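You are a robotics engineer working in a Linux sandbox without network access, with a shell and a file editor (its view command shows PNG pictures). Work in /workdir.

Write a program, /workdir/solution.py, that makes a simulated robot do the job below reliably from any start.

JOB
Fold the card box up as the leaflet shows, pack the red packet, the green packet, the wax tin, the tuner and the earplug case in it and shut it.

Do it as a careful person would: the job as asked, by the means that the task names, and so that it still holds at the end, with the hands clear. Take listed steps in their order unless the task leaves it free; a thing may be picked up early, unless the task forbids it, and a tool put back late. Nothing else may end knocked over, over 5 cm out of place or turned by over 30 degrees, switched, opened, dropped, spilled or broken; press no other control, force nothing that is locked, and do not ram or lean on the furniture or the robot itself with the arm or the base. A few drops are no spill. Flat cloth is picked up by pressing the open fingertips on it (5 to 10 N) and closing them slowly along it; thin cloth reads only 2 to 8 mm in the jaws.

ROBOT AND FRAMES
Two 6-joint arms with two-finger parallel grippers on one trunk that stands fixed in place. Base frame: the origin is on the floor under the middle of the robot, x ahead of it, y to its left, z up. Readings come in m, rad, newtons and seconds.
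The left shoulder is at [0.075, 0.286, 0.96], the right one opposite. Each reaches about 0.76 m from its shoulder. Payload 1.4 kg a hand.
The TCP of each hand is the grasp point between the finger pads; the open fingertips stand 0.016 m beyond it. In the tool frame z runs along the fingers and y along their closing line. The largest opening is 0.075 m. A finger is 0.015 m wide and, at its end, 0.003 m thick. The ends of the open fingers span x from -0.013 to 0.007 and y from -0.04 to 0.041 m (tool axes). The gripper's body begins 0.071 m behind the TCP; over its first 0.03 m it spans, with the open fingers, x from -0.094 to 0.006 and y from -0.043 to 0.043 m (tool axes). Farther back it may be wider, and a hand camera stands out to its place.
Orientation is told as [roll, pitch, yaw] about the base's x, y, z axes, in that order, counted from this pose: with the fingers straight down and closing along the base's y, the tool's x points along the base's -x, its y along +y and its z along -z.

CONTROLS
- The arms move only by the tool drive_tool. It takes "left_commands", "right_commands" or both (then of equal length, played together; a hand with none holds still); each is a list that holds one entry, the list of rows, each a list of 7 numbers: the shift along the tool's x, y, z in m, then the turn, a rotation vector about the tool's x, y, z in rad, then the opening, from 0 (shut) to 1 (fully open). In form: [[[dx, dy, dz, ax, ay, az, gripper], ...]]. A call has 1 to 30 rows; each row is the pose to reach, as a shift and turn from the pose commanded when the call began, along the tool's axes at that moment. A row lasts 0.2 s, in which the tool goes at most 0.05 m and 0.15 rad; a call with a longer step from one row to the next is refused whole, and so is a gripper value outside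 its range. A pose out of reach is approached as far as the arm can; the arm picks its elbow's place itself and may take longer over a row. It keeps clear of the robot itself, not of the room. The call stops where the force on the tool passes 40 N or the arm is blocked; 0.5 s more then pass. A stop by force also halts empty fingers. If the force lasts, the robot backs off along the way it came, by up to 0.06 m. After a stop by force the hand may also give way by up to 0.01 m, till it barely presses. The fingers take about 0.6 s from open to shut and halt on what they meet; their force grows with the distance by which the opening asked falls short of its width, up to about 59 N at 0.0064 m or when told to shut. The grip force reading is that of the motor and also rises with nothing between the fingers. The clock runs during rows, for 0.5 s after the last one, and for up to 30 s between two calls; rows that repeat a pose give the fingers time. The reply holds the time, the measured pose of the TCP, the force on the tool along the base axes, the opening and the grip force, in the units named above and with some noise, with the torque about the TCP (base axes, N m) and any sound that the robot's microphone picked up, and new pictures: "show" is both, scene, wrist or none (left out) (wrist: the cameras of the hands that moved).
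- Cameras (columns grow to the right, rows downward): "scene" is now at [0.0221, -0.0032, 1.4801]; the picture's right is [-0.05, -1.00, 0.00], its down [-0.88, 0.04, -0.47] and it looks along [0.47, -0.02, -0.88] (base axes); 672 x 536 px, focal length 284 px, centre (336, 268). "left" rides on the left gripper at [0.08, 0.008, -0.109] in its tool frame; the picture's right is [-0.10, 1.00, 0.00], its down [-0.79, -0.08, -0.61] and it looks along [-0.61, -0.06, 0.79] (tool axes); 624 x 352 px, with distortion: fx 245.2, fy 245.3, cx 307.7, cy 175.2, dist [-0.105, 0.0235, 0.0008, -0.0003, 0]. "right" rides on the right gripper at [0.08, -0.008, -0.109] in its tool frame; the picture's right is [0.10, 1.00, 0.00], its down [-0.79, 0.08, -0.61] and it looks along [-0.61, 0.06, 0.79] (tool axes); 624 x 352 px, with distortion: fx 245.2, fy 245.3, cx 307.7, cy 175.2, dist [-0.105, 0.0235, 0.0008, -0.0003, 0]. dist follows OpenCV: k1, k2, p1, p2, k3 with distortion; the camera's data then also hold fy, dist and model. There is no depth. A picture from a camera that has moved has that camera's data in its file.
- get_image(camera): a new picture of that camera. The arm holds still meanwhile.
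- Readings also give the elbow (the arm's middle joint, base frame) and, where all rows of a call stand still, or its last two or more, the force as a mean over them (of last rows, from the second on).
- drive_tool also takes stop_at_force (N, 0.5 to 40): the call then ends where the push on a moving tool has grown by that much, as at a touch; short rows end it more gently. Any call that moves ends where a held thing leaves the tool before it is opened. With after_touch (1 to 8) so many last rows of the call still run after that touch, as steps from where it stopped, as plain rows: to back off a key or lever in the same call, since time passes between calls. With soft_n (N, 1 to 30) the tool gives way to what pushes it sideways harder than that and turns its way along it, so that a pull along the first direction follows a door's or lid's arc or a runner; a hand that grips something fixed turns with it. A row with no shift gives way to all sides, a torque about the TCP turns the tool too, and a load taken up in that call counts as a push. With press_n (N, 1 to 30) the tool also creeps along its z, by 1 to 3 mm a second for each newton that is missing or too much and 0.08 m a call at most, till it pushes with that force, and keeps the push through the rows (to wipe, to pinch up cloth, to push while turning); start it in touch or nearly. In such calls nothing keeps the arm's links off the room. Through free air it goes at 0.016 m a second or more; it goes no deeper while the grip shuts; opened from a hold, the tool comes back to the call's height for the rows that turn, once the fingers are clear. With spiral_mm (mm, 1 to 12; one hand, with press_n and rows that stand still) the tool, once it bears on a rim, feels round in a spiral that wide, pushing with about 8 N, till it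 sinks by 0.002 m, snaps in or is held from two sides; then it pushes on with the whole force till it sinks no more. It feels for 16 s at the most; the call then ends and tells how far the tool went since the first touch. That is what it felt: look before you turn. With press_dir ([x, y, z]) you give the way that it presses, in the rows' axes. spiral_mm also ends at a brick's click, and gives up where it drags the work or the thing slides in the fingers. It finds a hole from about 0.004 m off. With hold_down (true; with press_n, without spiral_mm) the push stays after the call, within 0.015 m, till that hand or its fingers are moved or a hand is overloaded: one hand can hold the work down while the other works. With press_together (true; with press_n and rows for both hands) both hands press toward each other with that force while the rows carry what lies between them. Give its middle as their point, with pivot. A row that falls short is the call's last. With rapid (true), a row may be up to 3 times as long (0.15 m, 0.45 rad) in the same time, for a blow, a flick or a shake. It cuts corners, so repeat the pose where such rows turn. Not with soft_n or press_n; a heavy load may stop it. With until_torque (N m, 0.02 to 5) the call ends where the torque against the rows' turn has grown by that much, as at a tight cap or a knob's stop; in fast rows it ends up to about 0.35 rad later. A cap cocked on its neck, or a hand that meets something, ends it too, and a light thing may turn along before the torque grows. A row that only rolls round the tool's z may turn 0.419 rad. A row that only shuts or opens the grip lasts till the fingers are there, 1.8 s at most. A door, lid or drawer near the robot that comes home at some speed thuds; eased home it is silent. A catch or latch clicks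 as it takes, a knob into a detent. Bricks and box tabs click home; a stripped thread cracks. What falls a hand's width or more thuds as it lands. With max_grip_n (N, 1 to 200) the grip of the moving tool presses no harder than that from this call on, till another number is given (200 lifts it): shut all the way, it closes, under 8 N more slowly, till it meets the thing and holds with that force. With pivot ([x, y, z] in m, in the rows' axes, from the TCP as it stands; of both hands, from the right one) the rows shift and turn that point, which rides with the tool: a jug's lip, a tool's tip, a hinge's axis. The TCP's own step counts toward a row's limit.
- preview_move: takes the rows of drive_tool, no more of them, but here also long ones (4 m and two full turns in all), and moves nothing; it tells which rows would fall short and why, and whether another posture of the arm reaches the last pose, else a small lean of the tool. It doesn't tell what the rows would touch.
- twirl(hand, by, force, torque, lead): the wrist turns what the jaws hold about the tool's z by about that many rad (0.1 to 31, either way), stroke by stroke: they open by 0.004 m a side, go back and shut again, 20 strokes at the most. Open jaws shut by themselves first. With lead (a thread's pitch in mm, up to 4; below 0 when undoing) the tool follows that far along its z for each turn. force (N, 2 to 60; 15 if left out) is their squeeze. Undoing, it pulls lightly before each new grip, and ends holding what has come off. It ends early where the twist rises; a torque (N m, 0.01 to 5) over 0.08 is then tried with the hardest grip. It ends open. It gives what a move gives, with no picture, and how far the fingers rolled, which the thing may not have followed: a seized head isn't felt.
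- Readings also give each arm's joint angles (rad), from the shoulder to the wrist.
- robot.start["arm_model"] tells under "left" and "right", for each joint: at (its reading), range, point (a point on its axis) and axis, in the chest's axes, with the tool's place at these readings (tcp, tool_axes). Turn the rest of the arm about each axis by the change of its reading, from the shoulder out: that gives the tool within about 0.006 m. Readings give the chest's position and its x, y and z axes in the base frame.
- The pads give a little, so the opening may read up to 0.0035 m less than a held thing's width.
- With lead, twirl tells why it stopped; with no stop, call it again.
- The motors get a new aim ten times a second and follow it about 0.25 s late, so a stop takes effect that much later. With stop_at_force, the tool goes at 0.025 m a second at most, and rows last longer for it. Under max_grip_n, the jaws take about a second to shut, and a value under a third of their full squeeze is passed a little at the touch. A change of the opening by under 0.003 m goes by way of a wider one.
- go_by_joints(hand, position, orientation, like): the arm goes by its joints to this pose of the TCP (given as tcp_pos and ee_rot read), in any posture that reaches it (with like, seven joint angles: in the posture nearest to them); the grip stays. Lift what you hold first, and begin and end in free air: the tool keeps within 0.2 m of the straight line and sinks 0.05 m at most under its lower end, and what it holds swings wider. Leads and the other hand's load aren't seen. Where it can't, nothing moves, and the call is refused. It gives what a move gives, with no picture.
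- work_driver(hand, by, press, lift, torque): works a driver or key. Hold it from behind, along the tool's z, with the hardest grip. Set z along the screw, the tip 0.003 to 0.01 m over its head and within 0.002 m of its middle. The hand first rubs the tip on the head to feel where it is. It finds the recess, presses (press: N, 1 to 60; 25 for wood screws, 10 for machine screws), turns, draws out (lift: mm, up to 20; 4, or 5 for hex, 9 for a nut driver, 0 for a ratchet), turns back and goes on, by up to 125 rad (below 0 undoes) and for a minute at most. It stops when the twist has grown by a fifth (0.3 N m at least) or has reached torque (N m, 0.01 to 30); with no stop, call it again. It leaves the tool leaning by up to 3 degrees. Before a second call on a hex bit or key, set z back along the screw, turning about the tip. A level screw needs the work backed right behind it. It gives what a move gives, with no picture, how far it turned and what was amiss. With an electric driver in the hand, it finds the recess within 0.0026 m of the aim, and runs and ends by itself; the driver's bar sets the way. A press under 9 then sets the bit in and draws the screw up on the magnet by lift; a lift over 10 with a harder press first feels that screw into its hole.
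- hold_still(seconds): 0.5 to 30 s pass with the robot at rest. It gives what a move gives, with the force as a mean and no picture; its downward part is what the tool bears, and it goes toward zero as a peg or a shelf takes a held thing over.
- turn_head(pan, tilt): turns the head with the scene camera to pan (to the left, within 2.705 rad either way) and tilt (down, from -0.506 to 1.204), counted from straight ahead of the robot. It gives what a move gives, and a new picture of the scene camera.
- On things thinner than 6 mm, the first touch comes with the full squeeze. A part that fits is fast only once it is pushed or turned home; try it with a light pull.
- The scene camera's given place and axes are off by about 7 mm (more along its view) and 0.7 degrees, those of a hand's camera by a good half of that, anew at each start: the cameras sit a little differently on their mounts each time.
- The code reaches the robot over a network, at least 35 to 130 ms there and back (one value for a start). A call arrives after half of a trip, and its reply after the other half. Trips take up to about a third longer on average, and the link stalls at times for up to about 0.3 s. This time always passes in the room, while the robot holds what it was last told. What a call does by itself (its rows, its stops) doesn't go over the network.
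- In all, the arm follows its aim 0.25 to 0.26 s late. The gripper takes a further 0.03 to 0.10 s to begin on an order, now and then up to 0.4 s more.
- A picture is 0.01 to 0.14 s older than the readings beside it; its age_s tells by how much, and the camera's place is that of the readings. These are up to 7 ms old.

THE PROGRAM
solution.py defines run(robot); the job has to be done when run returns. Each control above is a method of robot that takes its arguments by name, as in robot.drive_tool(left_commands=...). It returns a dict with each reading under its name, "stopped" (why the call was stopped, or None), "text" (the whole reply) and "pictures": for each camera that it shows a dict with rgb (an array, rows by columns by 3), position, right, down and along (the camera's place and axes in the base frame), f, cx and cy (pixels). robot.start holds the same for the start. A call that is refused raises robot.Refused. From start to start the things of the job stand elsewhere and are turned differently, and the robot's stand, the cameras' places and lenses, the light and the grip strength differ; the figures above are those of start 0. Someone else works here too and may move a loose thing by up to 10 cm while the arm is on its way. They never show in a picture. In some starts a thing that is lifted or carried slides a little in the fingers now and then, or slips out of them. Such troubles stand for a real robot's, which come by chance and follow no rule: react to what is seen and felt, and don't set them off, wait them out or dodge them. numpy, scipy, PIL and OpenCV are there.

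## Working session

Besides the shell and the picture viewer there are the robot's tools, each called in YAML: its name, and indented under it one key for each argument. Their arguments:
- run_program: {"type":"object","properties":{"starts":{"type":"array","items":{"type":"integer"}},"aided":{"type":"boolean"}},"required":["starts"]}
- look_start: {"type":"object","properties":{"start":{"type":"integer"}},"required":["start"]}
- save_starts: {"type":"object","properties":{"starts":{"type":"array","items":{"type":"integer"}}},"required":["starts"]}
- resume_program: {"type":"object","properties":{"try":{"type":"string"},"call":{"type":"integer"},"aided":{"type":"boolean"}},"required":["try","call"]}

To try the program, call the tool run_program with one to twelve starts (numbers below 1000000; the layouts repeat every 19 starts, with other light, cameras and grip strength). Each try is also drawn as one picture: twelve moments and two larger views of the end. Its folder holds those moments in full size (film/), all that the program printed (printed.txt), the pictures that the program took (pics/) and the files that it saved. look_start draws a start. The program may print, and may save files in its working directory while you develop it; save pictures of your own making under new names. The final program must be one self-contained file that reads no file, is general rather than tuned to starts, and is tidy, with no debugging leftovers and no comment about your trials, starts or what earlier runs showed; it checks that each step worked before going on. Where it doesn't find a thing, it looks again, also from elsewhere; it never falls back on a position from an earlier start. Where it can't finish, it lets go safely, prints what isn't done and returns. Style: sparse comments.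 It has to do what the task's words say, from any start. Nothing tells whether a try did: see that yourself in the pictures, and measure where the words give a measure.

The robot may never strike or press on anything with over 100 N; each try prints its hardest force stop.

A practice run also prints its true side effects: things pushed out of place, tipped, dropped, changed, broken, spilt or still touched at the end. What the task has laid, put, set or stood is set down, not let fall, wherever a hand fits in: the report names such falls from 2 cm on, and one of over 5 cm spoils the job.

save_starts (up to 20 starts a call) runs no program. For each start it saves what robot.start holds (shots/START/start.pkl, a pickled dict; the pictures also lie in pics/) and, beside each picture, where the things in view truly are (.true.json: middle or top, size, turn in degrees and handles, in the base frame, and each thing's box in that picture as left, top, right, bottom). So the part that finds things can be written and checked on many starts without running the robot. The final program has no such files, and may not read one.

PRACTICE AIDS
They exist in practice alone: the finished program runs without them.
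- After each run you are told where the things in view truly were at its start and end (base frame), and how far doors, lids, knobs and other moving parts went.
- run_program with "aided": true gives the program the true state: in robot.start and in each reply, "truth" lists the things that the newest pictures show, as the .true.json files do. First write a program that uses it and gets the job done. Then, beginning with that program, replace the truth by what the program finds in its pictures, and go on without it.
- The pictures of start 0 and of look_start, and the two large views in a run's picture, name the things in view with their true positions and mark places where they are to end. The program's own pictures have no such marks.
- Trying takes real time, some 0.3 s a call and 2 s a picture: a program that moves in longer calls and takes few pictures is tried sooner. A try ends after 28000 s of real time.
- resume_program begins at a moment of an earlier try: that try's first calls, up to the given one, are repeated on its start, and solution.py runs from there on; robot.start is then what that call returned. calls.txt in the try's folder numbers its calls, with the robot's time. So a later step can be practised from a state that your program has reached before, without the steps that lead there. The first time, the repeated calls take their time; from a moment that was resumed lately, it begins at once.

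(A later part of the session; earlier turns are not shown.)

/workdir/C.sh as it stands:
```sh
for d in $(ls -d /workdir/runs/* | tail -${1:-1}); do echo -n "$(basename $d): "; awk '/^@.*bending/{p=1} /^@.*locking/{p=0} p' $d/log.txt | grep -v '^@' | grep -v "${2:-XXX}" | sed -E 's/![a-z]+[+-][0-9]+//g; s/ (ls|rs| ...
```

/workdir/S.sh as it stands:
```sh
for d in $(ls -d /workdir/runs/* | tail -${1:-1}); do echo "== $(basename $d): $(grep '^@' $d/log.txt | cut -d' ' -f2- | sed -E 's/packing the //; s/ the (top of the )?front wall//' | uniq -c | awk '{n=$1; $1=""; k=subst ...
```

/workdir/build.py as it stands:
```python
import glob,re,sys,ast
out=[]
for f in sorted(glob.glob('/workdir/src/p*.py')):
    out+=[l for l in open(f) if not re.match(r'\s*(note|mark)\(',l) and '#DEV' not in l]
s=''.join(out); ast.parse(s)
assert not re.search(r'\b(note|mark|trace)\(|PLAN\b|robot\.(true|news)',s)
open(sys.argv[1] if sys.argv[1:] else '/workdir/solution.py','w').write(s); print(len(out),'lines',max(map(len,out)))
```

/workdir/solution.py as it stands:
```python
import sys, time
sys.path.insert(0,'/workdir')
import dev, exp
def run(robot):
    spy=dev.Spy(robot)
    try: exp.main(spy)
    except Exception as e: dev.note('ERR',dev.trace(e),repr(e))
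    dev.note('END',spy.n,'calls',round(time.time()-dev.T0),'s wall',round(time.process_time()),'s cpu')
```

run_program:
  starts: [59,62,63,64,65,69,70,72,74,77]
  aided: true

```text
start 59: the program ran to its end; ended at 1848 s after 800 calls; force stops 0; side effects: none; picture: runs/097_start59/film.png
truly, at the start (base frame, m): card box middle [0.442, 0.12, 0.721], turned -112.0 degrees; red packet middle [0.474, -0.256, 0.734], turned 98.0 degrees; card box inside top [0.444, 0.119, 0.723], turned -112.0 degrees; green packet middle [0.461, -0.168, 0.734], turned 98.0 degrees; wax tin middle [0.544, -0.248, 0.734], turned 98.0 degrees; tuner middle [0.53, -0.159, 0.734], turned 98.0 degrees; earplug case middle [0.604, -0.193, 0.734], turned 98.0 degrees; goods tray middle [0.537, -0.203, 0.726], turned 98.0 degrees; card box right front ear middle [0.311, 0.049, 0.721], turned to -0.0 degrees (shut 90.0, open 0.0); card box inner wall middle [0.307, 0.173, 0.721], turned to 0.0 degrees (shut 90.0, open 0.0); card box wall top middle [0.331, 0.164, 0.721], turned to -0.0 degrees (shut 90.0, open 0.0); card box front wall middle [0.355, 0.154, 0.721], turned to -0.0 degrees (shut 90.0, open 0.0); card box right side middle [0.401, 0.014, 0.721], turned to 0.0 degrees (shut 90.0, open 0.0); card box right back ear middle [0.488, -0.02, 0.721], turned to 0.0 degrees (shut 90.0, open 0.0); card box right lid wing middle [0.577, -0.045, 0.721], turned to 0.0 degrees (shut 90.0, open 0.0); card box left front ear middle [0.394, 0.261, 0.721], turned to -0.0 degrees (shut 90.0, open 0.0)
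truly, at the end (base frame, m): card box middle [0.323, 0.03, 0.721], turned 2.0 degrees; card box inside top [0.323, 0.032, 0.723], turned 2.0 degrees; card box wall top middle [0.326, -0.038, 0.767], turned to 90.3 degrees (shut 90.0, open 0.0); card box front wall middle [0.326, -0.042, 0.744], turned to 89.3 degrees (shut 90.0, open 0.0); card box inner wall middle [0.325, -0.035, 0.744], turned to 88.8 degrees (shut 90.0, open 0.0); card box lid middle [0.323, 0.037, 0.764], turned to 94.7 degrees (shut 90.0, open 0.0); card box left side middle [0.232, 0.027, 0.744], turned to 89.6 degrees (shut 90.0, open 0.0); card box left lid wing middle [0.236, 0.032, 0.747], turned to 89.3 degrees (shut 90.0, open 0.0); card box right side middle [0.415, 0.033, 0.744], turned to 89.6 degrees (shut 90.0, open 0.0); card box back wall middle [0.321, 0.103, 0.744], turned to 87.3 degrees (shut 90.0, open 0.0); goods tray middle [0.537, -0.204, 0.726], turned 98.0 degrees
truly, parts that move: card box right front ear turns from 90 (shut) to 0 (open) degrees: -0 at the start, -5.8 to 127.4 on the way, 89.6 at the end; card box inner wall turns from 90 (shut) to 0 (open) degrees: 0 at the start, -1.3 to 110 on the way, 88.8 at the end; card box wall top turns from 90 (shut) to 0 (open) degrees: -0 at the start, -0.1 to 108.4 on the way, 90.3 at the end; card box front wall turns from 90 (shut) to 0 (open) degrees: -0 at the start, -1 to 94.5 on the way, 89.3 at the end; card box right side turns from 90 (shut) to 0 (open) degrees: 0 at the start, -0.1 to 138.5 on the way, 89.6 at the end; card box right back ear turns from 90 (shut) to 0 (open) degrees: 0 at the start, -6 to 148.2 on the way, 89.4 at the end; card box right lid wing turns from 90 (shut) to 0 (open) degrees: 0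 at the start, 0 to 150 on the way, 88.3 at the end; card box left front ear turns from 90 (shut) to 0 (open) degrees: -0 at the start, -5.7 to 126.8 on the way, 89.6 at the end
folding the right side: the card is not between the fingers
folding the right side: the card is not between the fingers
folding the right side: the card is not between the fingers
bending the top of the front wall: a move fell short
bending the top of the front wall: the left hand cannot reach
folding the left wing: the card is not between the fingers
folding the left wing: the card is not between the fingers
folding the left wing: the card is not between the fingers
folding the left wing: the card is not between the fingers
folding the back: the left hand cannot reach

start 62: the program ran to its end; ended at 1474 s after 590 calls; force stops 0; side effects: none; picture: runs/097_start62/film.png
truly, at the start (base frame, m): card box middle [0.406, 0.172, 0.721], turned -83.0 degrees; red packet middle [0.496, -0.045, 0.734], turned -81.0 degrees; card box inside top [0.408, 0.172, 0.723], turned -83.0 degrees; green packet middle [0.511, -0.133, 0.734], turned -81.0 degrees; wax tin middle [0.427, -0.055, 0.734], turned -81.0 degrees; tuner middle [0.441, -0.144, 0.734], turned -81.0 degrees; earplug case middle [0.367, -0.11, 0.734], turned -81.0 degrees; card box front wall middle [0.312, 0.161, 0.721], turned to -0.0 degrees (shut 90.0, open 0.0); card box wall top middle [0.287, 0.158, 0.721], turned to -0.0 degrees (shut 90.0, open 0.0); goods tray middle [0.434, -0.099, 0.726], turned -81.0 degrees; card box right side middle [0.42, 0.059, 0.721], turned to 0.0 degrees (shut 90.0, open 0.0); card box right front ear middle [0.324, 0.048, 0.721], turned to -0.0 degrees (shut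 90.0, open 0.0); card box inner wall middle [0.261, 0.155, 0.721], turned to 0.0 degrees (shut 90.0, open 0.0); card box back wall middle [0.5, 0.183, 0.721], turned to -0.0 degrees (shut 90.0, open 0.0); card box left side middle [0.392, 0.286, 0.721], turned to 0.0 degrees (shut 90.0, open 0.0); card box left front ear middle [0.296, 0.274, 0.721], turned to -0.0 degrees (shut 90.0, open 0.0)
truly, at the end (base frame, m): card box middle [0.344, 0.127, 0.721], turned -4.0 degrees; card box inside top [0.345, 0.128, 0.723], turned -4.0 degrees; goods tray middle [0.434, -0.099, 0.726], turned -81.0 degrees; card box wall top middle [0.339, 0.058, 0.766], turned to 91.8 degrees (shut 90.0, open 0.0); card box back wall middle [0.35, 0.199, 0.744], turned to 87.3 degrees (shut 90.0, open 0.0); card box front wall middle [0.339, 0.055, 0.744], turned to 89.4 degrees (shut 90.0, open 0.0); card box inner wall middle [0.34, 0.062, 0.744], turned to 87.3 degrees (shut 90.0, open 0.0); card box lid flap middle [0.34, 0.067, 0.744], turned to 84.8 degrees (shut 90.0, open 0.0); card box left lid wing middle [0.258, 0.138, 0.747], turned to 89.8 degrees (shut 90.0, open 0.0); card box lid middle [0.345, 0.134, 0.764], turned to 94.7 degrees (shut 90.0, open 0.0); card box left side middle [0.253, 0.133, 0.744], turned to 89.6 degrees (shut 90.0, open 0.0); card box right side middle [0.436, 0.12, 0.744], turned to 89.6 degrees (shut 90.0, open 0.0)
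truly, parts that move: card box front wall turns from 90 (shut) to 0 (open) degrees: -0 at the start, -0.2 to 94.2 on the way, 89.4 at the end; card box wall top turns from 90 (shut) to 0 (open) degrees: -0 at the start, -0 to 117.2 on the way, 91.8 at the end; card box right side turns from 90 (shut) to 0 (open) degrees: 0 at the start, 0 to 138.6 on the way, 89.6 at the end; card box right front ear turns from 90 (shut) to 0 (open) degrees: -0 at the start, -6 to 122.1 on the way, 89.6 at the end; card box inner wall turns from 90 (shut) to 0 (open) degrees: 0 at the start, 0 to 110.3 on the way, 87.3 at the end; card box back wall turns from 90 (shut) to 0 (open) degrees: -0 at the start, -1.5 to 90.6 on the way, 87.3 at the end; card box left side turns from 90 (shut) to 0 (open) degrees: 0 at the start, 0 to 138.7 on the way, 89.6 at the end; card box left front ear turns from 90 (shut) to 0 (open) degrees: -0 at the start, -6.1 to 127.3 on the way, 89.6 at the end

start 63: the program ran to its end; ended at 1558 s after 639 calls; force stops 0; side effects: none; picture: runs/097_start63/film.png
truly, at the start (base frame, m): card box middle [0.347, 0.179, 0.721], turned -74.0 degrees; red packet middle [0.553, -0.138, 0.734], turned -120.0 degrees; card box inside top [0.349, 0.179, 0.723], turned -74.0 degrees; green packet middle [0.509, -0.216, 0.734], turned -120.0 degrees; wax tin middle [0.494, -0.102, 0.734], turned -120.0 degrees; tuner middle [0.449, -0.18, 0.734], turned -120.0 degrees; earplug case middle [0.412, -0.108, 0.734], turned -120.0 degrees; card box right side middle [0.379, 0.069, 0.721], turned to 0.0 degrees (shut 90.0, open 0.0); card box right front ear middle [0.286, 0.042, 0.721], turned to -0.0 degrees (shut 90.0, open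 0.0); card box front wall middle [0.257, 0.152, 0.721], turned to -0.0 degrees (shut 90.0, open 0.0); card box wall top middle [0.232, 0.145, 0.721], turned to -0.0 degrees (shut 90.0, open 0.0); card box inner wall middle [0.207, 0.138, 0.721], turned to 0.0 degrees (shut 90.0, open 0.0); card box right back ear middle [0.469, 0.095, 0.721], turned to 0.0 degrees (shut 90.0, open 0.0); card box back wall middle [0.438, 0.205, 0.721], turned to -0.0 degrees (shut 90.0, open 0.0); card box left side middle [0.316, 0.288, 0.721], turned to 0.0 degrees (shut 90.0, open 0.0); card box left front ear middle [0.223, 0.261, 0.721], turned to -0.0 degrees (shut 90.0, open 0.0)
truly, at the end (base frame, m): card box middle [0.346, 0.118, 0.721], turned -3.0 degrees; card box inside top [0.346, 0.119, 0.723], turned -3.0 degrees; card box wall top middle [0.342, 0.049, 0.766], turned to 91.3 degrees (shut 90.0, open 0.0); goods tray middle [0.471, -0.141, 0.726], turned -120.0 degrees; card box front wall middle [0.342, 0.046, 0.744], turned to 89.3 degrees (shut 90.0, open 0.0); card box back wall middle [0.35, 0.19, 0.744], turned to 87.3 degrees (shut 90.0, open 0.0); card box inner wall middle [0.342, 0.053, 0.744], turned to 87.8 degrees (shut 90.0, open 0.0); card box lid flap middle [0.342, 0.057, 0.744], turned to 85.0 degrees (shut 90.0, open 0.0); card box lid middle [0.346, 0.125, 0.764], turned to 94.6 degrees (shut 90.0, open 0.0); card box left lid wing middle [0.259, 0.128, 0.747], turned to 89.7 degrees (shut 90.0, open 0.0); card box left side middle [0.254, 0.123, 0.744], turned to 89.5 degrees (shut 90.0, open 0.0); card box right side middle [0.438, 0.112, 0.744], turned to 89.5 degrees (shut 90.0, open 0.0)
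truly, parts that move: card box right side turns from 90 (shut) to 0 (open) degrees: 0 at the start, -0.1 to 138.2 on the way, 89.5 at the end; card box right front ear turns from 90 (shut) to 0 (open) degrees: -0 at the start, -5.3 to 118.9 on the way, 89.6 at the end; card box front wall turns from 90 (shut) to 0 (open) degrees: -0 at the start, -0.2 to 94.3 on the way, 89.3 at the end; card box wall top turns from 90 (shut) to 0 (open) degrees: -0 at the start, -0 to 115.4 on the way, 91.3 at the end; card box inner wall turns from 90 (shut) to 0 (open) degrees: 0 at the start, 0 to 110.5 on the way, 87.8 at the end; card box right back ear turns from 90 (shut) to 0 (open) degrees: 0 at the start, -5.5 to 142.7 on the way, 89.4 at the end; card box back wall turns from 90 (shut) to 0 (open) degrees: -0 at the start, -1.7 to 90.6 on the way, 87.3 at the end; card box left side turns from 90 (shut) to 0 (open) degrees: 0 at the start, 0 to 138.6 on the way, 89.5 at the end

start 64: the program ran to its end; ended at 1505 s after 630 calls; force stops 1, the hardest at 40 N; side effects: none; picture: runs/097_start64/film.png
truly, at the start (base frame, m): card box middle [0.386, 0.158, 0.721], turned -97.0 degrees; red packet middle [0.536, -0.289, 0.734], turned -156.0 degrees; card box inside top [0.388, 0.158, 0.723], turned -97.0 degrees; green packet middle [0.455, -0.325, 0.734], turned -156.0 degrees; wax tin middle [0.509, -0.224, 0.734], turned -156.0 degrees; tuner middle [0.427, -0.261, 0.734], turned -156.0 degrees; earplug case middle [0.441, -0.18, 0.734], turned -156.0 degrees; card box right front ear middle [0.277, 0.056, 0.721], turned to -0.0 degrees (shut 90.0, open 0.0); card box right side middle [0.373, 0.045, 0.721], turned to 0.0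 degrees (shut 90.0, open 0.0); card box front wall middle [0.292, 0.169, 0.721], turned to -0.0 degrees (shut 90.0, open 0.0); card box wall top middle [0.267, 0.172, 0.721], turned to -0.0 degrees (shut 90.0, open 0.0); card box inner wall middle [0.241, 0.175, 0.721], turned to 0.0 degrees (shut 90.0, open 0.0); card box right back ear middle [0.466, 0.034, 0.721], turned to 0.0 degrees (shut 90.0, open 0.0); card box left front ear middle [0.303, 0.283, 0.721], turned to -0.0 degrees (shut 90.0, open 0.0); card box back wall middle [0.48, 0.147, 0.721], turned to -0.0 degrees (shut 90.0, open 0.0); card box left side middle [0.399, 0.272, 0.721], turned to 0.0 degrees (shut 90.0, open 0.0)
truly, at the end (base frame, m): card box inside top [0.337, 0.13, 0.723], turned -6.0 degrees; card box wall top middle [0.329, 0.06, 0.766], turned to 91.6 degrees (shut 90.0, open 0.0); card box back wall middle [0.344, 0.201, 0.744], turned to 87.4 degrees (shut 90.0, open 0.0); card box front wall middle [0.329, 0.057, 0.744], turned to 89.4 degrees (shut 90.0, open 0.0); card box inner wall middle [0.33, 0.064, 0.744], turned to 87.5 degrees (shut 90.0, open 0.0); goods tray middle [0.468, -0.243, 0.726], turned -156.0 degrees; card box lid flap middle [0.33, 0.069, 0.743], turned to 84.8 degrees (shut 90.0, open 0.0); card box left lid wing middle [0.25, 0.142, 0.747], turned to 89.6 degrees (shut 90.0, open 0.0); card box lid middle [0.337, 0.135, 0.764], turned to 94.8 degrees (shut 90.0, open 0.0); card box left side middle [0.245, 0.138, 0.744], turned to 89.6 degrees (shut 90.0, open 0.0); card box right side middle [0.428, 0.119, 0.744], turned to 89.6 degrees (shut 90.0, open 0.0)
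truly, parts that move: card box right front ear turns from 90 (shut) to 0 (open) degrees: -0 at the start, -5.7 to 123.3 on the way, 89.6 at the end; card box right side turns from 90 (shut) to 0 (open) degrees: 0 at the start, 0 to 138.5 on the way, 89.6 at the end; card box front wall turns from 90 (shut) to 0 (open) degrees: -0 at the start, -0.2 to 94.3 on the way, 89.4 at the end; card box wall top turns from 90 (shut) to 0 (open) degrees: -0 at the start, -0.1 to 117.8 on the way, 91.6 at the end; card box inner wall turns from 90 (shut) to 0 (open) degrees: 0 at the start, 0 to 110.5 on the way, 87.5 at the end; card box right back ear turns from 90 (shut) to 0 (open) degrees: 0 at the start, -5.9 to 144.8 on the way, 89.4 at the end; card box left front ear turns from 90 (shut) to 0 (open) degrees: -0 at the start, -5.3 to 128.7 on the way, 89.6 at the end; card box back wall turns from 90 (shut) to 0 (open) degrees: -0 at the start, -1.8 to 90.6 on the way, 87.4 at the end
folding the right side: stopped in row 3 (left hand): the force on the tool passed its limit at 40 N (the readings are from after the stop); the commanded pose is now the measured one

start 65: the program ran to its end; ended at 1602 s after 651 calls; force stops 0; side effects: none; picture: runs/097_start65/film.png
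truly, at the start (base frame, m): card box middle [0.394, 0.086, 0.721], turned -12.0 degrees; red packet middle [0.486, -0.279, 0.734], turned -125.0 degrees; card box inside top [0.395, 0.087, 0.723], turned -12.0 degrees; green packet middle [0.435, -0.352, 0.734], turned -125.0 degrees; wax tin middle [0.43, -0.237, 0.734], turned -125.0 degrees; tuner middle [0.378, -0.311, 0.734], turned -125.0 degrees; earplug case middle [0.348, -0.235, 0.734], turned -125.0 degrees; goods tray middle [0.404, -0.274, 0.726], turned -125.0 degrees; card box left front ear middle [0.262, 0.015, 0.721], turned to -0.0 degrees (shut 90.0, open 0.0); card box left side middle [0.283, 0.11, 0.721], turned to 0.0 degrees (shut 90.0, open 0.0); card box front wall middle [0.374, -0.006, 0.721], turned to -0.0 degrees (shut 90.0, open 0.0); card box wall top middle [0.369, -0.032, 0.721], turned to -0.0 degrees (shut 90.0, open 0.0); card box inner wall middle [0.363, -0.057, 0.721], turned to 0.0 degrees (shut 90.0, open 0.0); card box left back ear middle [0.303, 0.201, 0.721], turned to 0.0 degrees (shut 90.0, open 0.0); card box back wall middle [0.415, 0.178, 0.721], turned to -0.0 degrees (shut 90.0, open 0.0); card box right front ear middle [0.485, -0.033, 0.721], turned to -0.0 degrees (shut 90.0, open 0.0)
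truly, at the end (base frame, m): card box inside top [0.341, 0.126, 0.723], turned -4.0 degrees; goods tray middle [0.404, -0.274, 0.726], turned -125.0 degrees; card box wall top middle [0.337, 0.055, 0.767], turned to 82.2 degrees (shut 90.0, open 0.0); card box back wall middle [0.345, 0.196, 0.744], turned to 87.2 degrees (shut 90.0, open 0.0); card box front wall middle [0.336, 0.052, 0.744], turned to 89.4 degrees (shut 90.0, open 0.0); card box inner wall middle [0.337, 0.059, 0.745], turned to 96.8 degrees (shut 90.0, open 0.0); card box lid flap middle [0.337, 0.064, 0.746], turned to 86.0 degrees (shut 90.0, open 0.0); card box lid middle [0.341, 0.131, 0.766], turned to 93.6 degrees (shut 90.0, open 0.0); card box left lid wing middle [0.254, 0.134, 0.749], turned to 89.6 degrees (shut 90.0, open 0.0); card box left side middle [0.249, 0.13, 0.744], turned to 89.4 degrees (shut 90.0, open 0.0); card box right side middle [0.432, 0.118, 0.744], turned to 89.4 degrees (shut 90.0, open 0.0); orange t-shirt middle [0.648, 0.522, 0.755], its own corners (two of the hem, then the upper outer ends) [[0.653, 0.602, 0.722], [0.671, 0.527, 0.721], [0.55, 0.506, 0.721], [0.721, 0.582, 0.723]], the middle of its top edge [0.596, 0.429, 0.722], 17% lying open
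truly, parts that move: card box left front ear turns from 90 (shut) to 0 (open) degrees: -0 at the start, -5.5 to 131.7 on the way, 89.6 at the end; card box left side turns from 90 (shut) to 0 (open) degrees: 0 at the start, 0 to 138.4 on the way, 89.4 at the end; card box front wall turns from 90 (shut) to 0 (open) degrees: -0 at the start, -0.2 to 94 on the way, 89.4 at the end; card box wall top turns from 90 (shut) to 0 (open) degrees: -0 at the start, -0.1 to 118 on the way, 82.2 at the end; card box inner wall turns from 90 (shut) to 0 (open) degrees: 0 at the start, 0 to 111.1 on the way, 96.8 at the end; card box left back ear turns from 90 (shut) to 0 (open) degrees: 0 at the start, -5.7 to 162.6 on the way, 89.3 at the end; card box back wall turns from 90 (shut) to 0 (open) degrees: -0 at the start, -1.5 to 90.7 on the way, 87.2 at the end; card box right front ear turns from 90 (shut) to 0 (open) degrees: -0 at the start, -5.9 to 126.8 on the way, 89.6 at the end

start 69: the program ran to its end; ended at 1534 s after 612 calls; force stops 0; side effects: none; picture: runs/097_start69/film.png
truly, at the start (base frame, m): card box middle [0.393, 0.236, 0.721], turned -80.0 degrees; red packet middle [0.514, -0.126, 0.734], turned -71.0 degrees; card box inside top [0.395, 0.236, 0.723], turned -80.0 degrees; green packet middle [0.543, -0.21, 0.734], turned -71.0 degrees; wax tin middle [0.448, -0.147, 0.734], turned -71.0 degrees; tuner middle [0.476, -0.232, 0.734], turned -71.0 degrees; earplug case middle [0.398, -0.211, 0.734], turned -71.0 degrees; card box right side middle [0.412, 0.124, 0.721], turned to 0.0 degrees (shut 90.0, open 0.0); card box right front ear middle [0.317, 0.108, 0.721], turned to -0.0 degrees (shut 90.0, open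 0.0); card box front wall middle [0.3, 0.221, 0.721], turned to -0.0 degrees (shut 90.0, open 0.0); card box wall top middle [0.275, 0.216, 0.721], turned to -0.0 degrees (shut 90.0, open 0.0); card box inner wall middle [0.25, 0.212, 0.721], turned to 0.0 degrees (shut 90.0, open 0.0); card box right back ear middle [0.504, 0.139, 0.721], turned to 0.0 degrees (shut 90.0, open 0.0); card box back wall middle [0.486, 0.252, 0.721], turned to -0.0 degrees (shut 90.0, open 0.0); card box left side middle [0.374, 0.349, 0.721], turned to 0.0 degrees (shut 90.0, open 0.0); card box left front ear middle [0.279, 0.333, 0.721], turned to -0.0 degrees (shut 90.0, open 0.0)
truly, at the end (base frame, m): card box inside top [0.328, 0.126, 0.723], turned -3.0 degrees; card box wall top middle [0.324, 0.055, 0.766], turned to 91.8 degrees (shut 90.0, open 0.0); goods tray middle [0.462, -0.189, 0.726], turned -71.0 degrees; card box front wall middle [0.324, 0.052, 0.744], turned to 89.4 degrees (shut 90.0, open 0.0); card box inner wall middle [0.324, 0.059, 0.744], turned to 87.3 degrees (shut 90.0, open 0.0); card box back wall middle [0.332, 0.196, 0.744], turned to 87.3 degrees (shut 90.0, open 0.0); card box lid flap middle [0.324, 0.064, 0.744], turned to 84.9 degrees (shut 90.0, open 0.0); card box lid middle [0.328, 0.131, 0.764], turned to 94.7 degrees (shut 90.0, open 0.0); card box left side middle [0.236, 0.129, 0.744], turned to 89.6 degrees (shut 90.0, open 0.0); card box left lid wing middle [0.241, 0.134, 0.747], turned to 89.5 degrees (shut 90.0, open 0.0); card box right side middle [0.419, 0.119, 0.744], turned to 89.6 degrees (shut 90.0, open 0.0)
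truly, parts that move: card box right side turns from 90 (shut) to 0 (open) degrees: 0 at the start, 0 to 138.5 on the way, 89.6 at the end; card box right front ear turns from 90 (shut) to 0 (open) degrees: -0 at the start, -5.7 to 132 on the way, 89.6 at the end; card box front wall turns from 90 (shut) to 0 (open) degrees: -0 at the start, -0.2 to 93.6 on the way, 89.4 at the end; card box wall top turns from 90 (shut) to 0 (open) degrees: -0 at the start, -0 to 121.4 on the way, 91.8 at the end; card box inner wall turns from 90 (shut) to 0 (open) degrees: 0 at the start, 0 to 110.5 on the way, 87.3 at the end; card box right back ear turns from 90 (shut) to 0 (open) degrees: 0 at the start, -5.9 to 147 on the way, 89.4 at the end; card box back wall turns from 90 (shut) to 0 (open) degrees: -0 at the start, -1.8 to 90.6 on the way, 87.3 at the end; card box left side turns from 90 (shut) to 0 (open) degrees: 0 at the start, 0 to 139.3 on the way, 89.6 at the end

start 70: the program ran to its end; ended at 1504 s after 598 calls; force stops 0; side effects: none; picture: runs/097_start70/film.png
truly, at the start (base frame, m): card box middle [0.37, 0.085, 0.721], turned -83.0 degrees; red packet middle [0.399, -0.206, 0.734], turned -14.0 degrees; card box inside top [0.371, 0.085, 0.723], turned -83.0 degrees; green packet middle [0.485, -0.228, 0.734], turned -14.0 degrees; wax tin middle [0.379, -0.273, 0.734], turned -14.0 degrees; tuner middle [0.467, -0.295, 0.734], turned -14.0 degrees; earplug case middle [0.406, -0.35, 0.734], turned -14.0 degrees; card box right front ear middle [0.288, -0.041, 0.721], turned to -0.0 degrees (shut 90.0, open 0.0); card box front wall middle [0.276, 0.073, 0.721], turned to -0.0 degrees (shut 90.0, open 0.0); card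 box wall top middle [0.25, 0.07, 0.721], turned to -0.0 degrees (shut 90.0, open 0.0); card box inner wall middle [0.225, 0.066, 0.721], turned to 0.0 degrees (shut 90.0, open 0.0); card box right side middle [0.384, -0.029, 0.721], turned to 0.0 degrees (shut 90.0, open 0.0); goods tray middle [0.423, -0.284, 0.726], turned -14.0 degrees; card box left front ear middle [0.259, 0.186, 0.721], turned to -0.0 degrees (shut 90.0, open 0.0); card box right back ear middle [0.477, -0.016, 0.721], turned to 0.0 degrees (shut 90.0, open 0.0); card box back wall middle [0.463, 0.097, 0.721], turned to -0.0 degrees (shut 90.0, open 0.0)
truly, at the end (base frame, m): card box inside top [0.334, 0.128, 0.723], turned 0.0 degrees; card box wall top middle [0.334, 0.058, 0.766], turned to 91.8 degrees (shut 90.0, open 0.0); goods tray middle [0.423, -0.284, 0.726], turned -14.0 degrees; card box back wall middle [0.334, 0.199, 0.744], turned to 87.4 degrees (shut 90.0, open 0.0); card box front wall middle [0.334, 0.055, 0.744], turned to 89.4 degrees (shut 90.0, open 0.0); card box inner wall middle [0.334, 0.062, 0.744], turned to 87.3 degrees (shut 90.0, open 0.0); card box lid flap middle [0.334, 0.067, 0.742], turned to 84.3 degrees (shut 90.0, open 0.0); card box lid middle [0.334, 0.134, 0.763], turned to 95.2 degrees (shut 90.0, open 0.0); card box left lid wing middle [0.247, 0.132, 0.746], turned to 89.6 degrees (shut 90.0, open 0.0); card box left side middle [0.242, 0.127, 0.744], turned to 89.7 degrees (shut 90.0, open 0.0); card box right side middle [0.426, 0.127, 0.744], turned to 89.7 degrees (shut 90.0, open 0.0); orange t-shirt middle [0.648, 0.522, 0.755], its own corners (two of the hem, then the upper outer ends) [[0.653, 0.603, 0.722], [0.671, 0.527, 0.721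], [0.55, 0.506, 0.721], [0.721, 0.583, 0.723]], the middle of its top edge [0.596, 0.43, 0.722], 17% lying open
truly, parts that move: card box right front ear turns from 90 (shut) to 0 (open) degrees: -0 at the start, -6.5 to 127.7 on the way, 89.6 at the end; card box front wall turns from 90 (shut) to 0 (open) degrees: -0 at the start, -0.2 to 93.7 on the way, 89.4 at the end; card box wall top turns from 90 (shut) to 0 (open) degrees: -0 at the start, -0 to 116.6 on the way, 91.8 at the end; card box inner wall turns from 90 (shut) to 0 (open) degrees: 0 at the start, 0 to 109.4 on the way, 87.3 at the end; card box right side turns from 90 (shut) to 0 (open) degrees: 0 at the start, 0 to 139 on the way, 89.7 at the end; card box left front ear turns from 90 (shut) to 0 (open) degrees: -0 at the start, -5.9 to 126 on the way, 89.6 at the end; card box right back ear turns from 90 (shut) to 0 (open) degrees: 0 at the start, -6.7 to 146.6 on the way, 89.4 at the end; card box back wall turns from 90 (shut) to 0 (open) degrees: -0 at the start, -1.5 to 90.6 on the way, 87.4 at the end

start 72: the program ran to its end; ended at 1607 s after 628 calls; force stops 0; side effects: none; picture: runs/097_start72/film.png
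truly, at the start (base frame, m): card box middle [0.49, 0.204, 0.721], turned -14.0 degrees; red packet middle [0.369, -0.111, 0.734], turned 41.0 degrees; card box inside top [0.491, 0.205, 0.723], turned -14.0 degrees; green packet middle [0.436, -0.053, 0.734], turned 41.0 degrees; wax tin middle [0.413, -0.165, 0.734], turned 41.0 degrees; tuner middle [0.481, -0.107, 0.734], turned 41.0 degrees; earplug case middle [0.491, -0.187, 0.734], turned 41.0 degrees; card box left front ear middle [0.356, 0.138, 0.721], turned to -0.0 degrees (shut 90.0, open 0.0); card box inner wall middle [0.454, 0.063, 0.721], turned to 0.0 degrees (shut 90.0, open 0.0); card box wall top middle [0.46, 0.087, 0.721], turned to -0.0 degrees (shut 90.0, open 0.0); card box left side middle [0.38, 0.232, 0.721], turned to 0.0 degrees (shut 90.0, open 0.0); card box front wall middle [0.467, 0.112, 0.721], turned to -0.0 degrees (shut 90.0, open 0.0); goods tray middle [0.447, -0.136, 0.726], turned 41.0 degrees; card box left back ear middle [0.403, 0.323, 0.721], turned to 0.0 degrees (shut 90.0, open 0.0); card box right front ear middle [0.576, 0.081, 0.721], turned to -0.0 degrees (shut 90.0, open 0.0); card box back wall middle [0.514, 0.295, 0.721], turned to -0.0 degrees (shut 90.0, open 0.0)
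truly, at the end (base frame, m): card box inside top [0.328, 0.132, 0.723], turned -4.0 degrees; goods tray middle [0.447, -0.136, 0.726], turned 41.0 degrees; card box back wall middle [0.332, 0.202, 0.744], turned to 87.3 degrees (shut 90.0, open 0.0); card box wall top middle [0.323, 0.062, 0.766], turned to 90.9 degrees (shut 90.0, open 0.0); card box front wall middle [0.323, 0.058, 0.744], turned to 89.4 degrees (shut 90.0, open 0.0); card box inner wall middle [0.324, 0.065, 0.744], turned to 88.2 degrees (shut 90.0, open 0.0); card box lid middle [0.328, 0.137, 0.764], turned to 94.5 degrees (shut 90.0, open 0.0); card box lid flap middle [0.324, 0.07, 0.744], turned to 85.1 degrees (shut 90.0, open 0.0); card box left lid wing middle [0.241, 0.14, 0.747], turned to 88.6 degrees (shut 90.0, open 0.0); card box left side middle [0.236, 0.136, 0.744], turned to 89.7 degrees (shut 90.0, open 0.0); card box right side middle [0.419, 0.124, 0.744], turned to 89.7 degrees (shut 90.0, open 0.0)
truly, parts that move: card box left front ear turns from 90 (shut) to 0 (open) degrees: -0 at the start, -5.8 to 126.3 on the way, 89.6 at the end; card box inner wall turns from 90 (shut) to 0 (open) degrees: 0 at the start, 0 to 109.9 on the way, 88.2 at the end; card box wall top turns from 90 (shut) to 0 (open) degrees: -0 at the start, -0 to 114.5 on the way, 90.9 at the end; card box left side turns from 90 (shut) to 0 (open) degrees: 0 at the start, 0 to 138.6 on the way, 89.7 at the end; card box front wall turns from 90 (shut) to 0 (open) degrees: -0 at the start, -0.2 to 93.9 on the way, 89.4 at the end; card box left back ear turns from 90 (shut) to 0 (open) degrees: 0 at the start, -6 to 160.8 on the way, 89.5 at the end; card box right front ear turns from 90 (shut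) to 0 (open) degrees: -0 at the start, -5.2 to 120.8 on the way, 89.6 at the end; card box back wall turns from 90 (shut) to 0 (open) degrees: -0 at the start, -1.4 to 90.9 on the way, 87.3 at the end

start 74: the program ran to its end; ended at 1682 s after 659 calls; force stops 0; side effects: none; picture: runs/097_start74/film.png
truly, at the start (base frame, m): card box middle [0.404, 0.243, 0.721], turned 14.0 degrees; red packet middle [0.384, -0.209, 0.734], turned 3.0 degrees; card box inside top [0.404, 0.244, 0.723], turned 14.0 degrees; green packet middle [0.473, -0.204, 0.734], turned 3.0 degrees; wax tin middle [0.386, -0.279, 0.734], turned 3.0 degrees; tuner middle [0.476, -0.274, 0.734], turned 3.0 degrees; earplug case middle [0.435, -0.344, 0.734], turned 3.0 degrees; card box left front ear middle [0.317, 0.122, 0.721], turned to -0.0 degrees (shut 90.0, open 0.0); card box inner wall middle [0.439, 0.101, 0.721], turned to 0.0 degrees (shut 90.0, open 0.0); card box wall top middle [0.433, 0.126, 0.721], turned to -0.0 degrees (shut 90.0, open 0.0); card box front wall middle [0.427, 0.151, 0.721], turned to -0.0 degrees (shut 90.0, open 0.0); card box left side middle [0.293, 0.215, 0.721], turned to 0.0 degrees (shut 90.0, open 0.0); card box right front ear middle [0.538, 0.176, 0.721], turned to -0.0 degrees (shut 90.0, open 0.0); card box left back ear middle [0.271, 0.306, 0.721], turned to 0.0 degrees (shut 90.0, open 0.0); goods tray middle [0.431, -0.276, 0.726], turned 3.0 degrees; card box back wall middle [0.382, 0.334, 0.721], turned to -0.0 degrees (shut 90.0, open 0.0)
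truly, at the end (base frame, m): card box inside top [0.317, 0.122, 0.723], turned 0.0 degrees; card box wall top middle [0.316, 0.052, 0.766], turned to 90.7 degrees (shut 90.0, open 0.0); card box front wall middle [0.316, 0.049, 0.744], turned to 89.3 degrees (shut 90.0, open 0.0); goods tray middle [0.431, -0.276, 0.726], turned 3.0 degrees; card box inner wall middle [0.316, 0.056, 0.744], turned to 88.4 degrees (shut 90.0, open 0.0); card box back wall middle [0.317, 0.193, 0.744], turned to 87.3 degrees (shut 90.0, open 0.0); card box lid flap middle [0.316, 0.06, 0.745], turned to 85.3 degrees (shut 90.0, open 0.0); card box lid middle [0.317, 0.127, 0.765], turned to 94.3 degrees (shut 90.0, open 0.0); card box left side middle [0.225, 0.121, 0.744], turned to 89.5 degrees (shut 90.0, open 0.0); card box left lid wing middle [0.229, 0.126, 0.748], turned to 89.5 degrees (shut 90.0, open 0.0); card box right side middle [0.408, 0.12, 0.744], turned to 89.5 degrees (shut 90.0, open 0.0); orange t-shirt middle [0.648, 0.572, 0.755], its own corners (two of the hem, then the upper outer ends) [[0.653, 0.652, 0.722], [0.671, 0.577, 0.721], [0.55, 0.555, 0.721], [0.721, 0.632, 0.723]], the middle of its top edge [0.596, 0.48, 0.722], 17% lying open
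truly, parts that move: card box left front ear turns from 90 (shut) to 0 (open) degrees: -0 at the start, -5.7 to 127.9 on the way, 89.6 at the end; card box inner wall turns from 90 (shut) to 0 (open) degrees: 0 at the start, 0 to 110 on the way, 88.4 at the end; card box wall top turns from 90 (shut) to 0 (open) degrees: -0 at the start, -0 to 117 on the way, 90.7 at the end; card box front wall turns from 90 (shut) to 0 (open) degrees: -0 at the start, -0.2 to 94.2 on the way, 89.3 at the end; card box left side turns from 90 (shut) to 0 (open) degrees: 0 at the start, 0 to 138.5 on the way, 89.5 at the end; card box right front ear turns from 90 (shut) to 0 (open) degrees: -0 at the start, -5.7 to 124.8 on the way, 89.6 at the end; card box left back ear turns from 90 (shut) to 0 (open) degrees: 0 at the start, -5.9 to 162.2 on the way, 89.4 at the end; card box back wall turns from 90 (shut) to 0 (open) degrees: -0 at the start, -1.2 to 90.6 on the way, 87.3 at the end

start 77: the program ran to its end; ended at 1551 s after 611 calls; force stops 0; side effects: none; picture: runs/097_start77/film.png
truly, at the start (base frame, m): card box middle [0.341, 0.06, 0.721], turned -71.0 degrees; red packet middle [0.331, -0.21, 0.734], turned 15.0 degrees; card box inside top [0.343, 0.061, 0.723], turned -71.0 degrees; green packet middle [0.417, -0.188, 0.734], turned 15.0 degrees; wax tin middle [0.347, -0.278, 0.734], turned 15.0 degrees; tuner middle [0.434, -0.256, 0.734], turned 15.0 degrees; earplug case middle [0.407, -0.333, 0.734], turned 15.0 degrees; goods tray middle [0.39, -0.267, 0.726], turned 15.0 degrees; card box front wall middle [0.252, 0.03, 0.721], turned to -0.0 degrees (shut 90.0, open 0.0); card box wall top middle [0.228, 0.021,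 0.721], turned to -0.0 degrees (shut 90.0, open 0.0); card box inner wall middle [0.204, 0.013, 0.721], turned to 0.0 degrees (shut 90.0, open 0.0); card box right front ear middle [0.287, -0.079, 0.721], turned to -0.0 degrees (shut 90.0, open 0.0); card box left front ear middle [0.213, 0.137, 0.721], turned to -0.0 degrees (shut 90.0, open 0.0); card box right side middle [0.378, -0.048, 0.721], turned to 0.0 degrees (shut 90.0, open 0.0); card box left side middle [0.305, 0.168, 0.721], turned to 0.0 degrees (shut 90.0, open 0.0); card box back wall middle [0.431, 0.09, 0.721], turned to -0.0 degrees (shut 90.0, open 0.0)
truly, at the end (base frame, m): card box inside top [0.33, 0.128, 0.723], turned 1.0 degrees; goods tray middle [0.39, -0.267, 0.726], turned 15.0 degrees; card box wall top middle [0.331, 0.058, 0.766], turned to 91.1 degrees (shut 90.0, open 0.0); card box back wall middle [0.329, 0.199, 0.744], turned to 87.3 degrees (shut 90.0, open 0.0); card box front wall middle [0.331, 0.055, 0.744], turned to 89.3 degrees (shut 90.0, open 0.0); card box inner wall middle [0.331, 0.062, 0.744], turned to 88.0 degrees (shut 90.0, open 0.0); card box lid flap middle [0.331, 0.066, 0.744], turned to 85.0 degrees (shut 90.0, open 0.0); card box lid middle [0.33, 0.134, 0.764], turned to 94.6 degrees (shut 90.0, open 0.0); card box left lid wing middle [0.243, 0.13, 0.747], turned to 89.7 degrees (shut 90.0, open 0.0); card box left side middle [0.238, 0.125, 0.744], turned to 89.6 degrees (shut 90.0, open 0.0); card box right side middle [0.422, 0.128, 0.744], turned to 89.5 degrees (shut 90.0, open 0.0); orange t-shirt middle [0.648, 0.572, 0.755], its own corners (two of the hem, then the upper outer ends) [[0.653, 0.652, 0.722], [0.671, 0.577, 0.721], [0.55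, 0.555, 0.721], [0.721, 0.632, 0.723]], the middle of its top edge [0.596, 0.48, 0.722], 17% lying open
truly, parts that move: card box front wall turns from 90 (shut) to 0 (open) degrees: -0 at the start, -0.2 to 93.8 on the way, 89.3 at the end; card box wall top turns from 90 (shut) to 0 (open) degrees: -0 at the start, -0 to 114.4 on the way, 91.1 at the end; card box inner wall turns from 90 (shut) to 0 (open) degrees: 0 at the start, 0 to 110.7 on the way, 88 at the end; card box right front ear turns from 90 (shut) to 0 (open) degrees: -0 at the start, -5.7 to 128.8 on the way, 89.6 at the end; card box left front ear turns from 90 (shut) to 0 (open) degrees: -0 at the start, -6.6 to 128.1 on the way, 89.6 at the end; card box right side turns from 90 (shut) to 0 (open) degrees: 0 at the start, 0 to 138.5 on the way, 89.5 at the end; card box left side turns from 90 (shut) to 0 (open) degrees: 0 at the start, 0 to 139.1 on the way, 89.6 at the end; card box back wall turns from 90 (shut) to 0 (open) degrees: -0 at the start, -1.7 to 90.6 on the way, 87.3 at the end
```

```bash
cd /workdir; sh S.sh 10; sh C.sh 10 | grep .
```

```text
== 097_start59: left side x5, right side x6, bending x5, left wing x7,  flats 10
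      3 TROUBLE the card is not between the fingers ['fold_flap:169', 'take_flap:155', 'grasp:142']
      1 TROUBLE a move fell short ['curl_front:267', 'bring:216', 'slide_box:194']
      1 unreachable (4, 5, array([446.6, 306.6, 794.1]), array([ 6.3, 49.6, 79.3, 68.1, 91.7, -95.5]))
      1 TROUBLE the left hand cannot reach ['bring:216', 'slide_box:200', 'let_go:160']
      4 TROUBLE the card is not between the fingers ['fold_flap:169', 'take_flap:155', 'grasp:142']
      1 unreachable (15, 16, array([316.6, 394.6, 875.1]), array([-38.1, 37.6, 94.9, 80. , 48.6, -52.2]))
      1 TROUBLE the left hand cannot reach ['achieve:32', '<lambda>:472', 'raise_back:426']
[-35 30 0] -91 [39 31 0] -90 [3 -26 0] -113 [55 -26 0] -90 [-50 -30 0] -181 | pushed back=90 lid=64 flap=111 > back=87 lbe=90 lid=95 flap=85 !top-8 !inner+8 !lw-58 END 800 calls 1886 s wall 63 s cpu
== 097_start62: bending x1,  flats 3
[-37 26 0] -90 [37 28 0] 90 [3 -29 0] 40 [54 -30 0] -92 [-51 -29 0] 88 | pushed back=90 rbe=90 lid=64 flap=116 > back=87 lbe=89 lid=95 flap=85 !y+5 !top-10 !inner+10 !back+6 !flap-21 !lbe+6 END 590 calls 1530 s wall 55 s cpu
== 097_start63: bending x1, flap x4,  flats 5
[-38 26 0] -90 [38 28 0] -89 [3 -29 0] 2 [56 -28 0] -89 [-51 -29 0] -88 | pushed yaw=-3 rbe=90 back=90 lid=65 flap=112 > back=87 lbe=89 lid=95 flap=85 !y+6 !top-9 !inner+9 !back+9 !lid-6 !flap-18 END 639 calls 1574 s wall 56 s cpu
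== 097_start64: left side x3, right side x3, bending x1,  flats 3
      1 TROUBLE stopped in row 3 (left hand): FORCE ['fold_side:240', 'fold_flap:167', 'lift_flap:131']
[-37 28 0] -90 [37 28 0] -90 [4 -26 0] -36 [57 -29 0] -90 [-52 -30 0] -91 | pushed rbe=90 back=89 lid=67 flap=112 > lbe=90 lid=95 flap=85 !y+5 !top-10 !inner+10 !back+6 !lid-8 !flap+13 !lw+7 END 630 calls 1653 s wall 56 s cpu
== 097_start65: bending x1, locking x5,  flats 6
[-38 26 0] -91 [36 27 0] -91 [2 -27 0] -6 [53 -30 0] -92 [-50 -31 0] 0 | pushed back=90 flap=114 lid=64 rbe=90 > lbe=89 back=87 flap=86 lid=94 !y+6 !back+6 !flap-24 !lbe+6 END 651 calls 1698 s wall 61 s cpu
== 097_start69: bending x1, right back ear x2,  flats 4
[-38 28 0] 91 [38 29 0] 90 [5 -27 0] 50 [56 -26 0] 90 [-50 -31 0] 1 | pushed back=90 lid=63 flap=114 > back=87 lbe=89 lid=95 flap=85 !y+6 !top-10 !inner+10 !back+7 !flap-20 END 612 calls 1638 s wall 56 s cpu
== 097_start70: bending x1,  flats 4
[-40 26 0] 88 [36 27 0] 91 [2 -30 0] 106 [52 -31 0] 89 [-52 -29 0] -1 | pushed back=89 lid=68 flap=109 > lbe=90 lid=95 flap=84 !y+4 !top-10 !inner+10 !back+7 !lid-5 !flap-19 !lbe+6 END 598 calls 1642 s wall 55 s cpu
== 097_start72: bending x1, right back ear x2,  flats 7
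[-37 25 0] 90 [38 27 0] 90 [4 -30 0] 161 [56 -28 0] 90 [-49 -31 0] 177 | pushed lbe=91 back=85 flap=95 lid=74 > back=87 flap=85 lid=94 !y+6 !top-9 !inner+9 !back+5 !lbe+6 END 628 calls 1639 s wall 58 s cpu
== 097_start74: bending x1, locking x4, right back ear x2,  flats 7
[-38 27 0] 90 [36 29 0] 90 [5 -27 0] 124 [55 -26 0] 0 [-50 -28 0] 95 | pushed back=90 flap=116 lid=64 rbe=90 > lbe=89 back=87 flap=85 lid=94 !y+5 !top-9 !inner+9 !flap-11 !lbe+5 END 659 calls 1784 s wall 58 s cpu
== 097_start77: bending x1, right back ear x2,  flats 4
[-38 27 0] 88 [38 27 0] 88 [2 -32 0] 134 [55 -31 0] 90 [-49 -32 0] 176 | pushed back=90 lid=63 flap=116 > back=87 lbe=89 lid=95 flap=85 !y+5 !top-9 !inner+9 !back+6 !flap-21 !lbe+6 !lw+6 END 611 calls 1698 s wall 56 s cpu
097_start59: TROUBLE a move fell short ['curl_front:267', 'bring:216', 'slide_box:194']| > |unreachable (4, 5, array([446.6, 306.6, 794.1]), array([ 6.3, 49.6, 79.3, 68.1, 91.7, -95.5]))|TROUBLE the left hand cannot reach ['bring:216', 'slide_box:200', 'let_go:160']| > x=347 y=309 yaw=-11| lift 38.5 20| > ?top-2| lift 29.0 33| > t2 ?top-2| lift 48.0 45| > i10 ?top10| curled 108.4 25.2 8| > i14 t63 ?top67|
097_start62:  > x=397 y=299 yaw=-11| lift 48.0 45| > t9 i5 ?top10| curled 117.2 15.5 8| > t63 ?top63|
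097_start63:  > x=406 y=296 yaw=-12| lift 48.0 45| > t7 i6 ?top9| curled 115.4 17.1 8| > t63 ?top64|
097_start64:  > x=394 y=300 yaw=-12| lift 48.0 45| > t8 i5 ?top8| curled 117.8 15.8 8| > t65 ?top64|
097_start65:  > x=402 y=305 yaw=-12| lift 48.0 45| > t8 i5 ?top10| curled 118.0 16.1 8| > t64 ?top66|
097_start69:  > x=390 y=299 yaw=-13| lift 48.0 45| > t8 i3 ?top9| curled 121.4 12.8 8| > t66 ?top64|
097_start70:  > x=395 y=299 yaw=-12| lift 48.0 45| > t8 i5 ?top9| curled 116.6 16.6 8| > t64 ?top64|
097_start72:  > x=385 y=302 yaw=-11| lift 48.0 45| > i7 t6 ?top9| curled 114.5 19.3 8| > t62 ?top64|
097_start74:  > x=376 y=301 yaw=-12| lift 48.0 45| > i5 t8 ?top9| curled 117.0 16.1 8| > t64 ?top65|
097_start77:  > x=386 y=304 yaw=-11| lift 48.0 45| > t9 i5 ?top10| curled 114.4 16.2 8| > t63 ?top64|
```

```bash
cd /workdir && python build.py good/v2.py; grep -v '^plan' runs/097_start59/log.txt | cut -c1-150 | awk '/@.*front ear/{p=1} /@.*left wing/{p=0} /@.*back ear/{p=1} /@[0-9]+ back/{p=0} /packing the red/{p=1} !p'; grep -h '^cal left 1[01]' runs/097*/log.txt | cut -c1-130 | awk 'NR%2==0'
```

```text
1693 lines 154
flat 0.83 [ 419.6  111.6 -111.7] 1.91
cal left 8 1.53 off [ 0.1  0.2 -0.2 -8.4 -0.5  3.7] base [-58.4  -0.5   6.5] sag [ 1.7  3.2 10.1 12.6 18.8] cam [-4.5 -3.9  8.1]
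cal left 11 1.41 off [ 0.1  0.1  0.1 -8.5 -0.6  3.8] base [-57.6  -1.    5.9] sag [ 1.8  2.4 10.  15.1 19.7] cam [-4.1 -3.5  7.6]
flat 0.85 [ 419.5  111.5 -111.7] 3.07
flat 0.84 [ 461.9  194.8 -127.1] 4.15
flat 0.84 [ 413.1  115.1 -110.6] 2.88
flat 0.84 [ 430.5  216.7 -108.2] 2.94
flat 0.68 [ 357.8   81.6 -110.6] 1.97
flat 0.71 [ 388.   281.8 -104. ] 2.14
flat 0.72 [341.3  76.6 -88.4] 1.46
flat 0.71 [335.5 155.5 -95.4] 0.65
cal right 9 0.87 off [-0.4  0.4 -0.5 -0.4 -0.6 -0.8] base [-26.1  -7.5   2.9] sag [0.6 1.4 5.5 9.  4.4] cam [-5.  2.  3.]
cal right 11 0.85 off [-0.4  0.5 -0.4 -0.5 -0.6 -0.8] base [-26.4  -7.5   3.9] sag [0.5 1.2 5.7 9.9 1.1] cam [-5.   2.   3.3]
flat 0.71 [335.5 155.6 -95.4] 0.65
@90 left side
 lift 32.5 22
  > x=358 y=162 yaw=-95 ls=4
@107 left side
 lift 21.25 33
  > 
@119 left side
 lift 32.5 20
  > ls=6
@134 left side
 lift 55.0 40
  > ls=26
@149 left side
 bent 138.5
  > ls=83
@160 right side
  > x=327 y=276 yaw=-111
 lift 55.0 41
  > rs=22 ?rs24
@186 right side
TROUBLE the card is not between the fingers ['fold_flap:169', 'take_flap:155', 'grasp:142']
  > rs=17
@196 right side
TROUBLE the card is not between the fingers ['fold_flap:169', 'take_flap:155', 'grasp:142']
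  > 
@206 right side
TROUBLE the card is not between the fingers ['fold_flap:169', 'take_flap:155', 'grasp:142']
  > 
@216 right side
 bent 81.9
  > y=284 rs=41
@226 right side
 bent 138.5
  > x=335 rs=83
@500 left wing
  > x=538 y=211 yaw=71
 lift 55.0 33
  > lw=22
@526 left wing
TROUBLE the card is not between the fingers ['fold_flap:169', 'take_flap:155', 'grasp:142']
  > lw=17 !lw+7
@536 left wing
TROUBLE the card is not between the fingers ['fold_flap:169', 'take_flap:155', 'grasp:142']
  >  !lw+6
@546 left wing
TROUBLE the card is not between the fingers ['fold_flap:169', 'take_flap:155', 'grasp:142']
  >  !lw+6
@556 left wing
TROUBLE the card is not between the fingers ['fold_flap:169', 'take_flap:155', 'grasp:142']
  >  !lw+6
@566 left wing
 bent 81.7
  > lw=41
@576 left wing
 bent 150.2
  > lw=90
@623 back
  > y=150 yaw=-6 !top-8
  > back=24 !top-9
@646 back
 up 90.5 8.5
unreachable (15, 16, array([316.6, 394.6, 875.1]), array([-38.1,  37.6,  94.9,  80. ,  48.6, -52.2]))
TROUBLE the left hand cannot reach ['achieve:32', '<lambda>:472', 'raise_back:426']
  > y=28 yaw=2 back=46 !x+4 !top-8 !inner+8 !rw+18 !lw-28
cal left 11 0.89 off [ 0.6 -0.3  0.6  1.8  1.7 -1.1] base [18.6  1.2 -0.5] sag [ 1.1  1.6  7.6 11.  10.7] cam [-1.  -0.1 -0.4]
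cal left 11 0.74 off [-0.5  0.1  1.   3.1  0.7  0.5] base [13.2  3.6  0.1] sag [ 0.9  1.5  6.8 11.8 11.3] cam [-0.5  0.5 -3.4]
cal left 11 0.8 off [-0.4  0.3  0.1  1.1  0.1 -2.6] base [ 9.8  1.8 -1. ] sag [ 1.3  1.5  8.6  7.9 13.5] cam [-2.2  2.8  4.9]
cal left 11 0.79 off [-0.3  0.1  0.3  3.  -1.7 -0.8] base [11.1 11.5 -0.4] sag [ 0.9  1.6  9.2 11.7  8.3] cam [-1.2  0.5  8.6]
cal left 10 0.8 off [-1.   0.5  0.7 -0.9  0.2 -1.8] base [-3.7 -8.   3.7] sag [1.  1.9 8.6 8.4 8.3] cam [-5.4  3.7 -0.1]
cal left 11 0.94 off [ 0.2 -0.1  0.4  1.2  0.6 -0.7] base [9.8 2.6 0.4] sag [ 1.6  1.7  8.3 13.3  8.6] cam [-0.5 -1.2  2.8]
cal left 11 0.75 off [ 1.4  0.4  0.3 -1.3  3.1  0.1] base [-6.5 21.2  3.2] sag [ 1.3  2.   6.9 10.1 11.2] cam [ 3.7  4.8 -4.3]
cal left 11 0.75 off [-0.3  0.4  0.3 -2.7  0.8 -1.8] base [-20.   -1.2   3.1] sag [ 0.8  1.2  8.5 12.1 20. ] cam [ 1.5 -0.4  4.3]
cal left 11 0.96 off [ 0.5 -0.5  0.3 -0.5  0.6  1.7] base [10.9  6.6  0.7] sag [ 1.7  1.5  6.2 11.8 13.2] cam [ 5.7 -4.   0.6]
```

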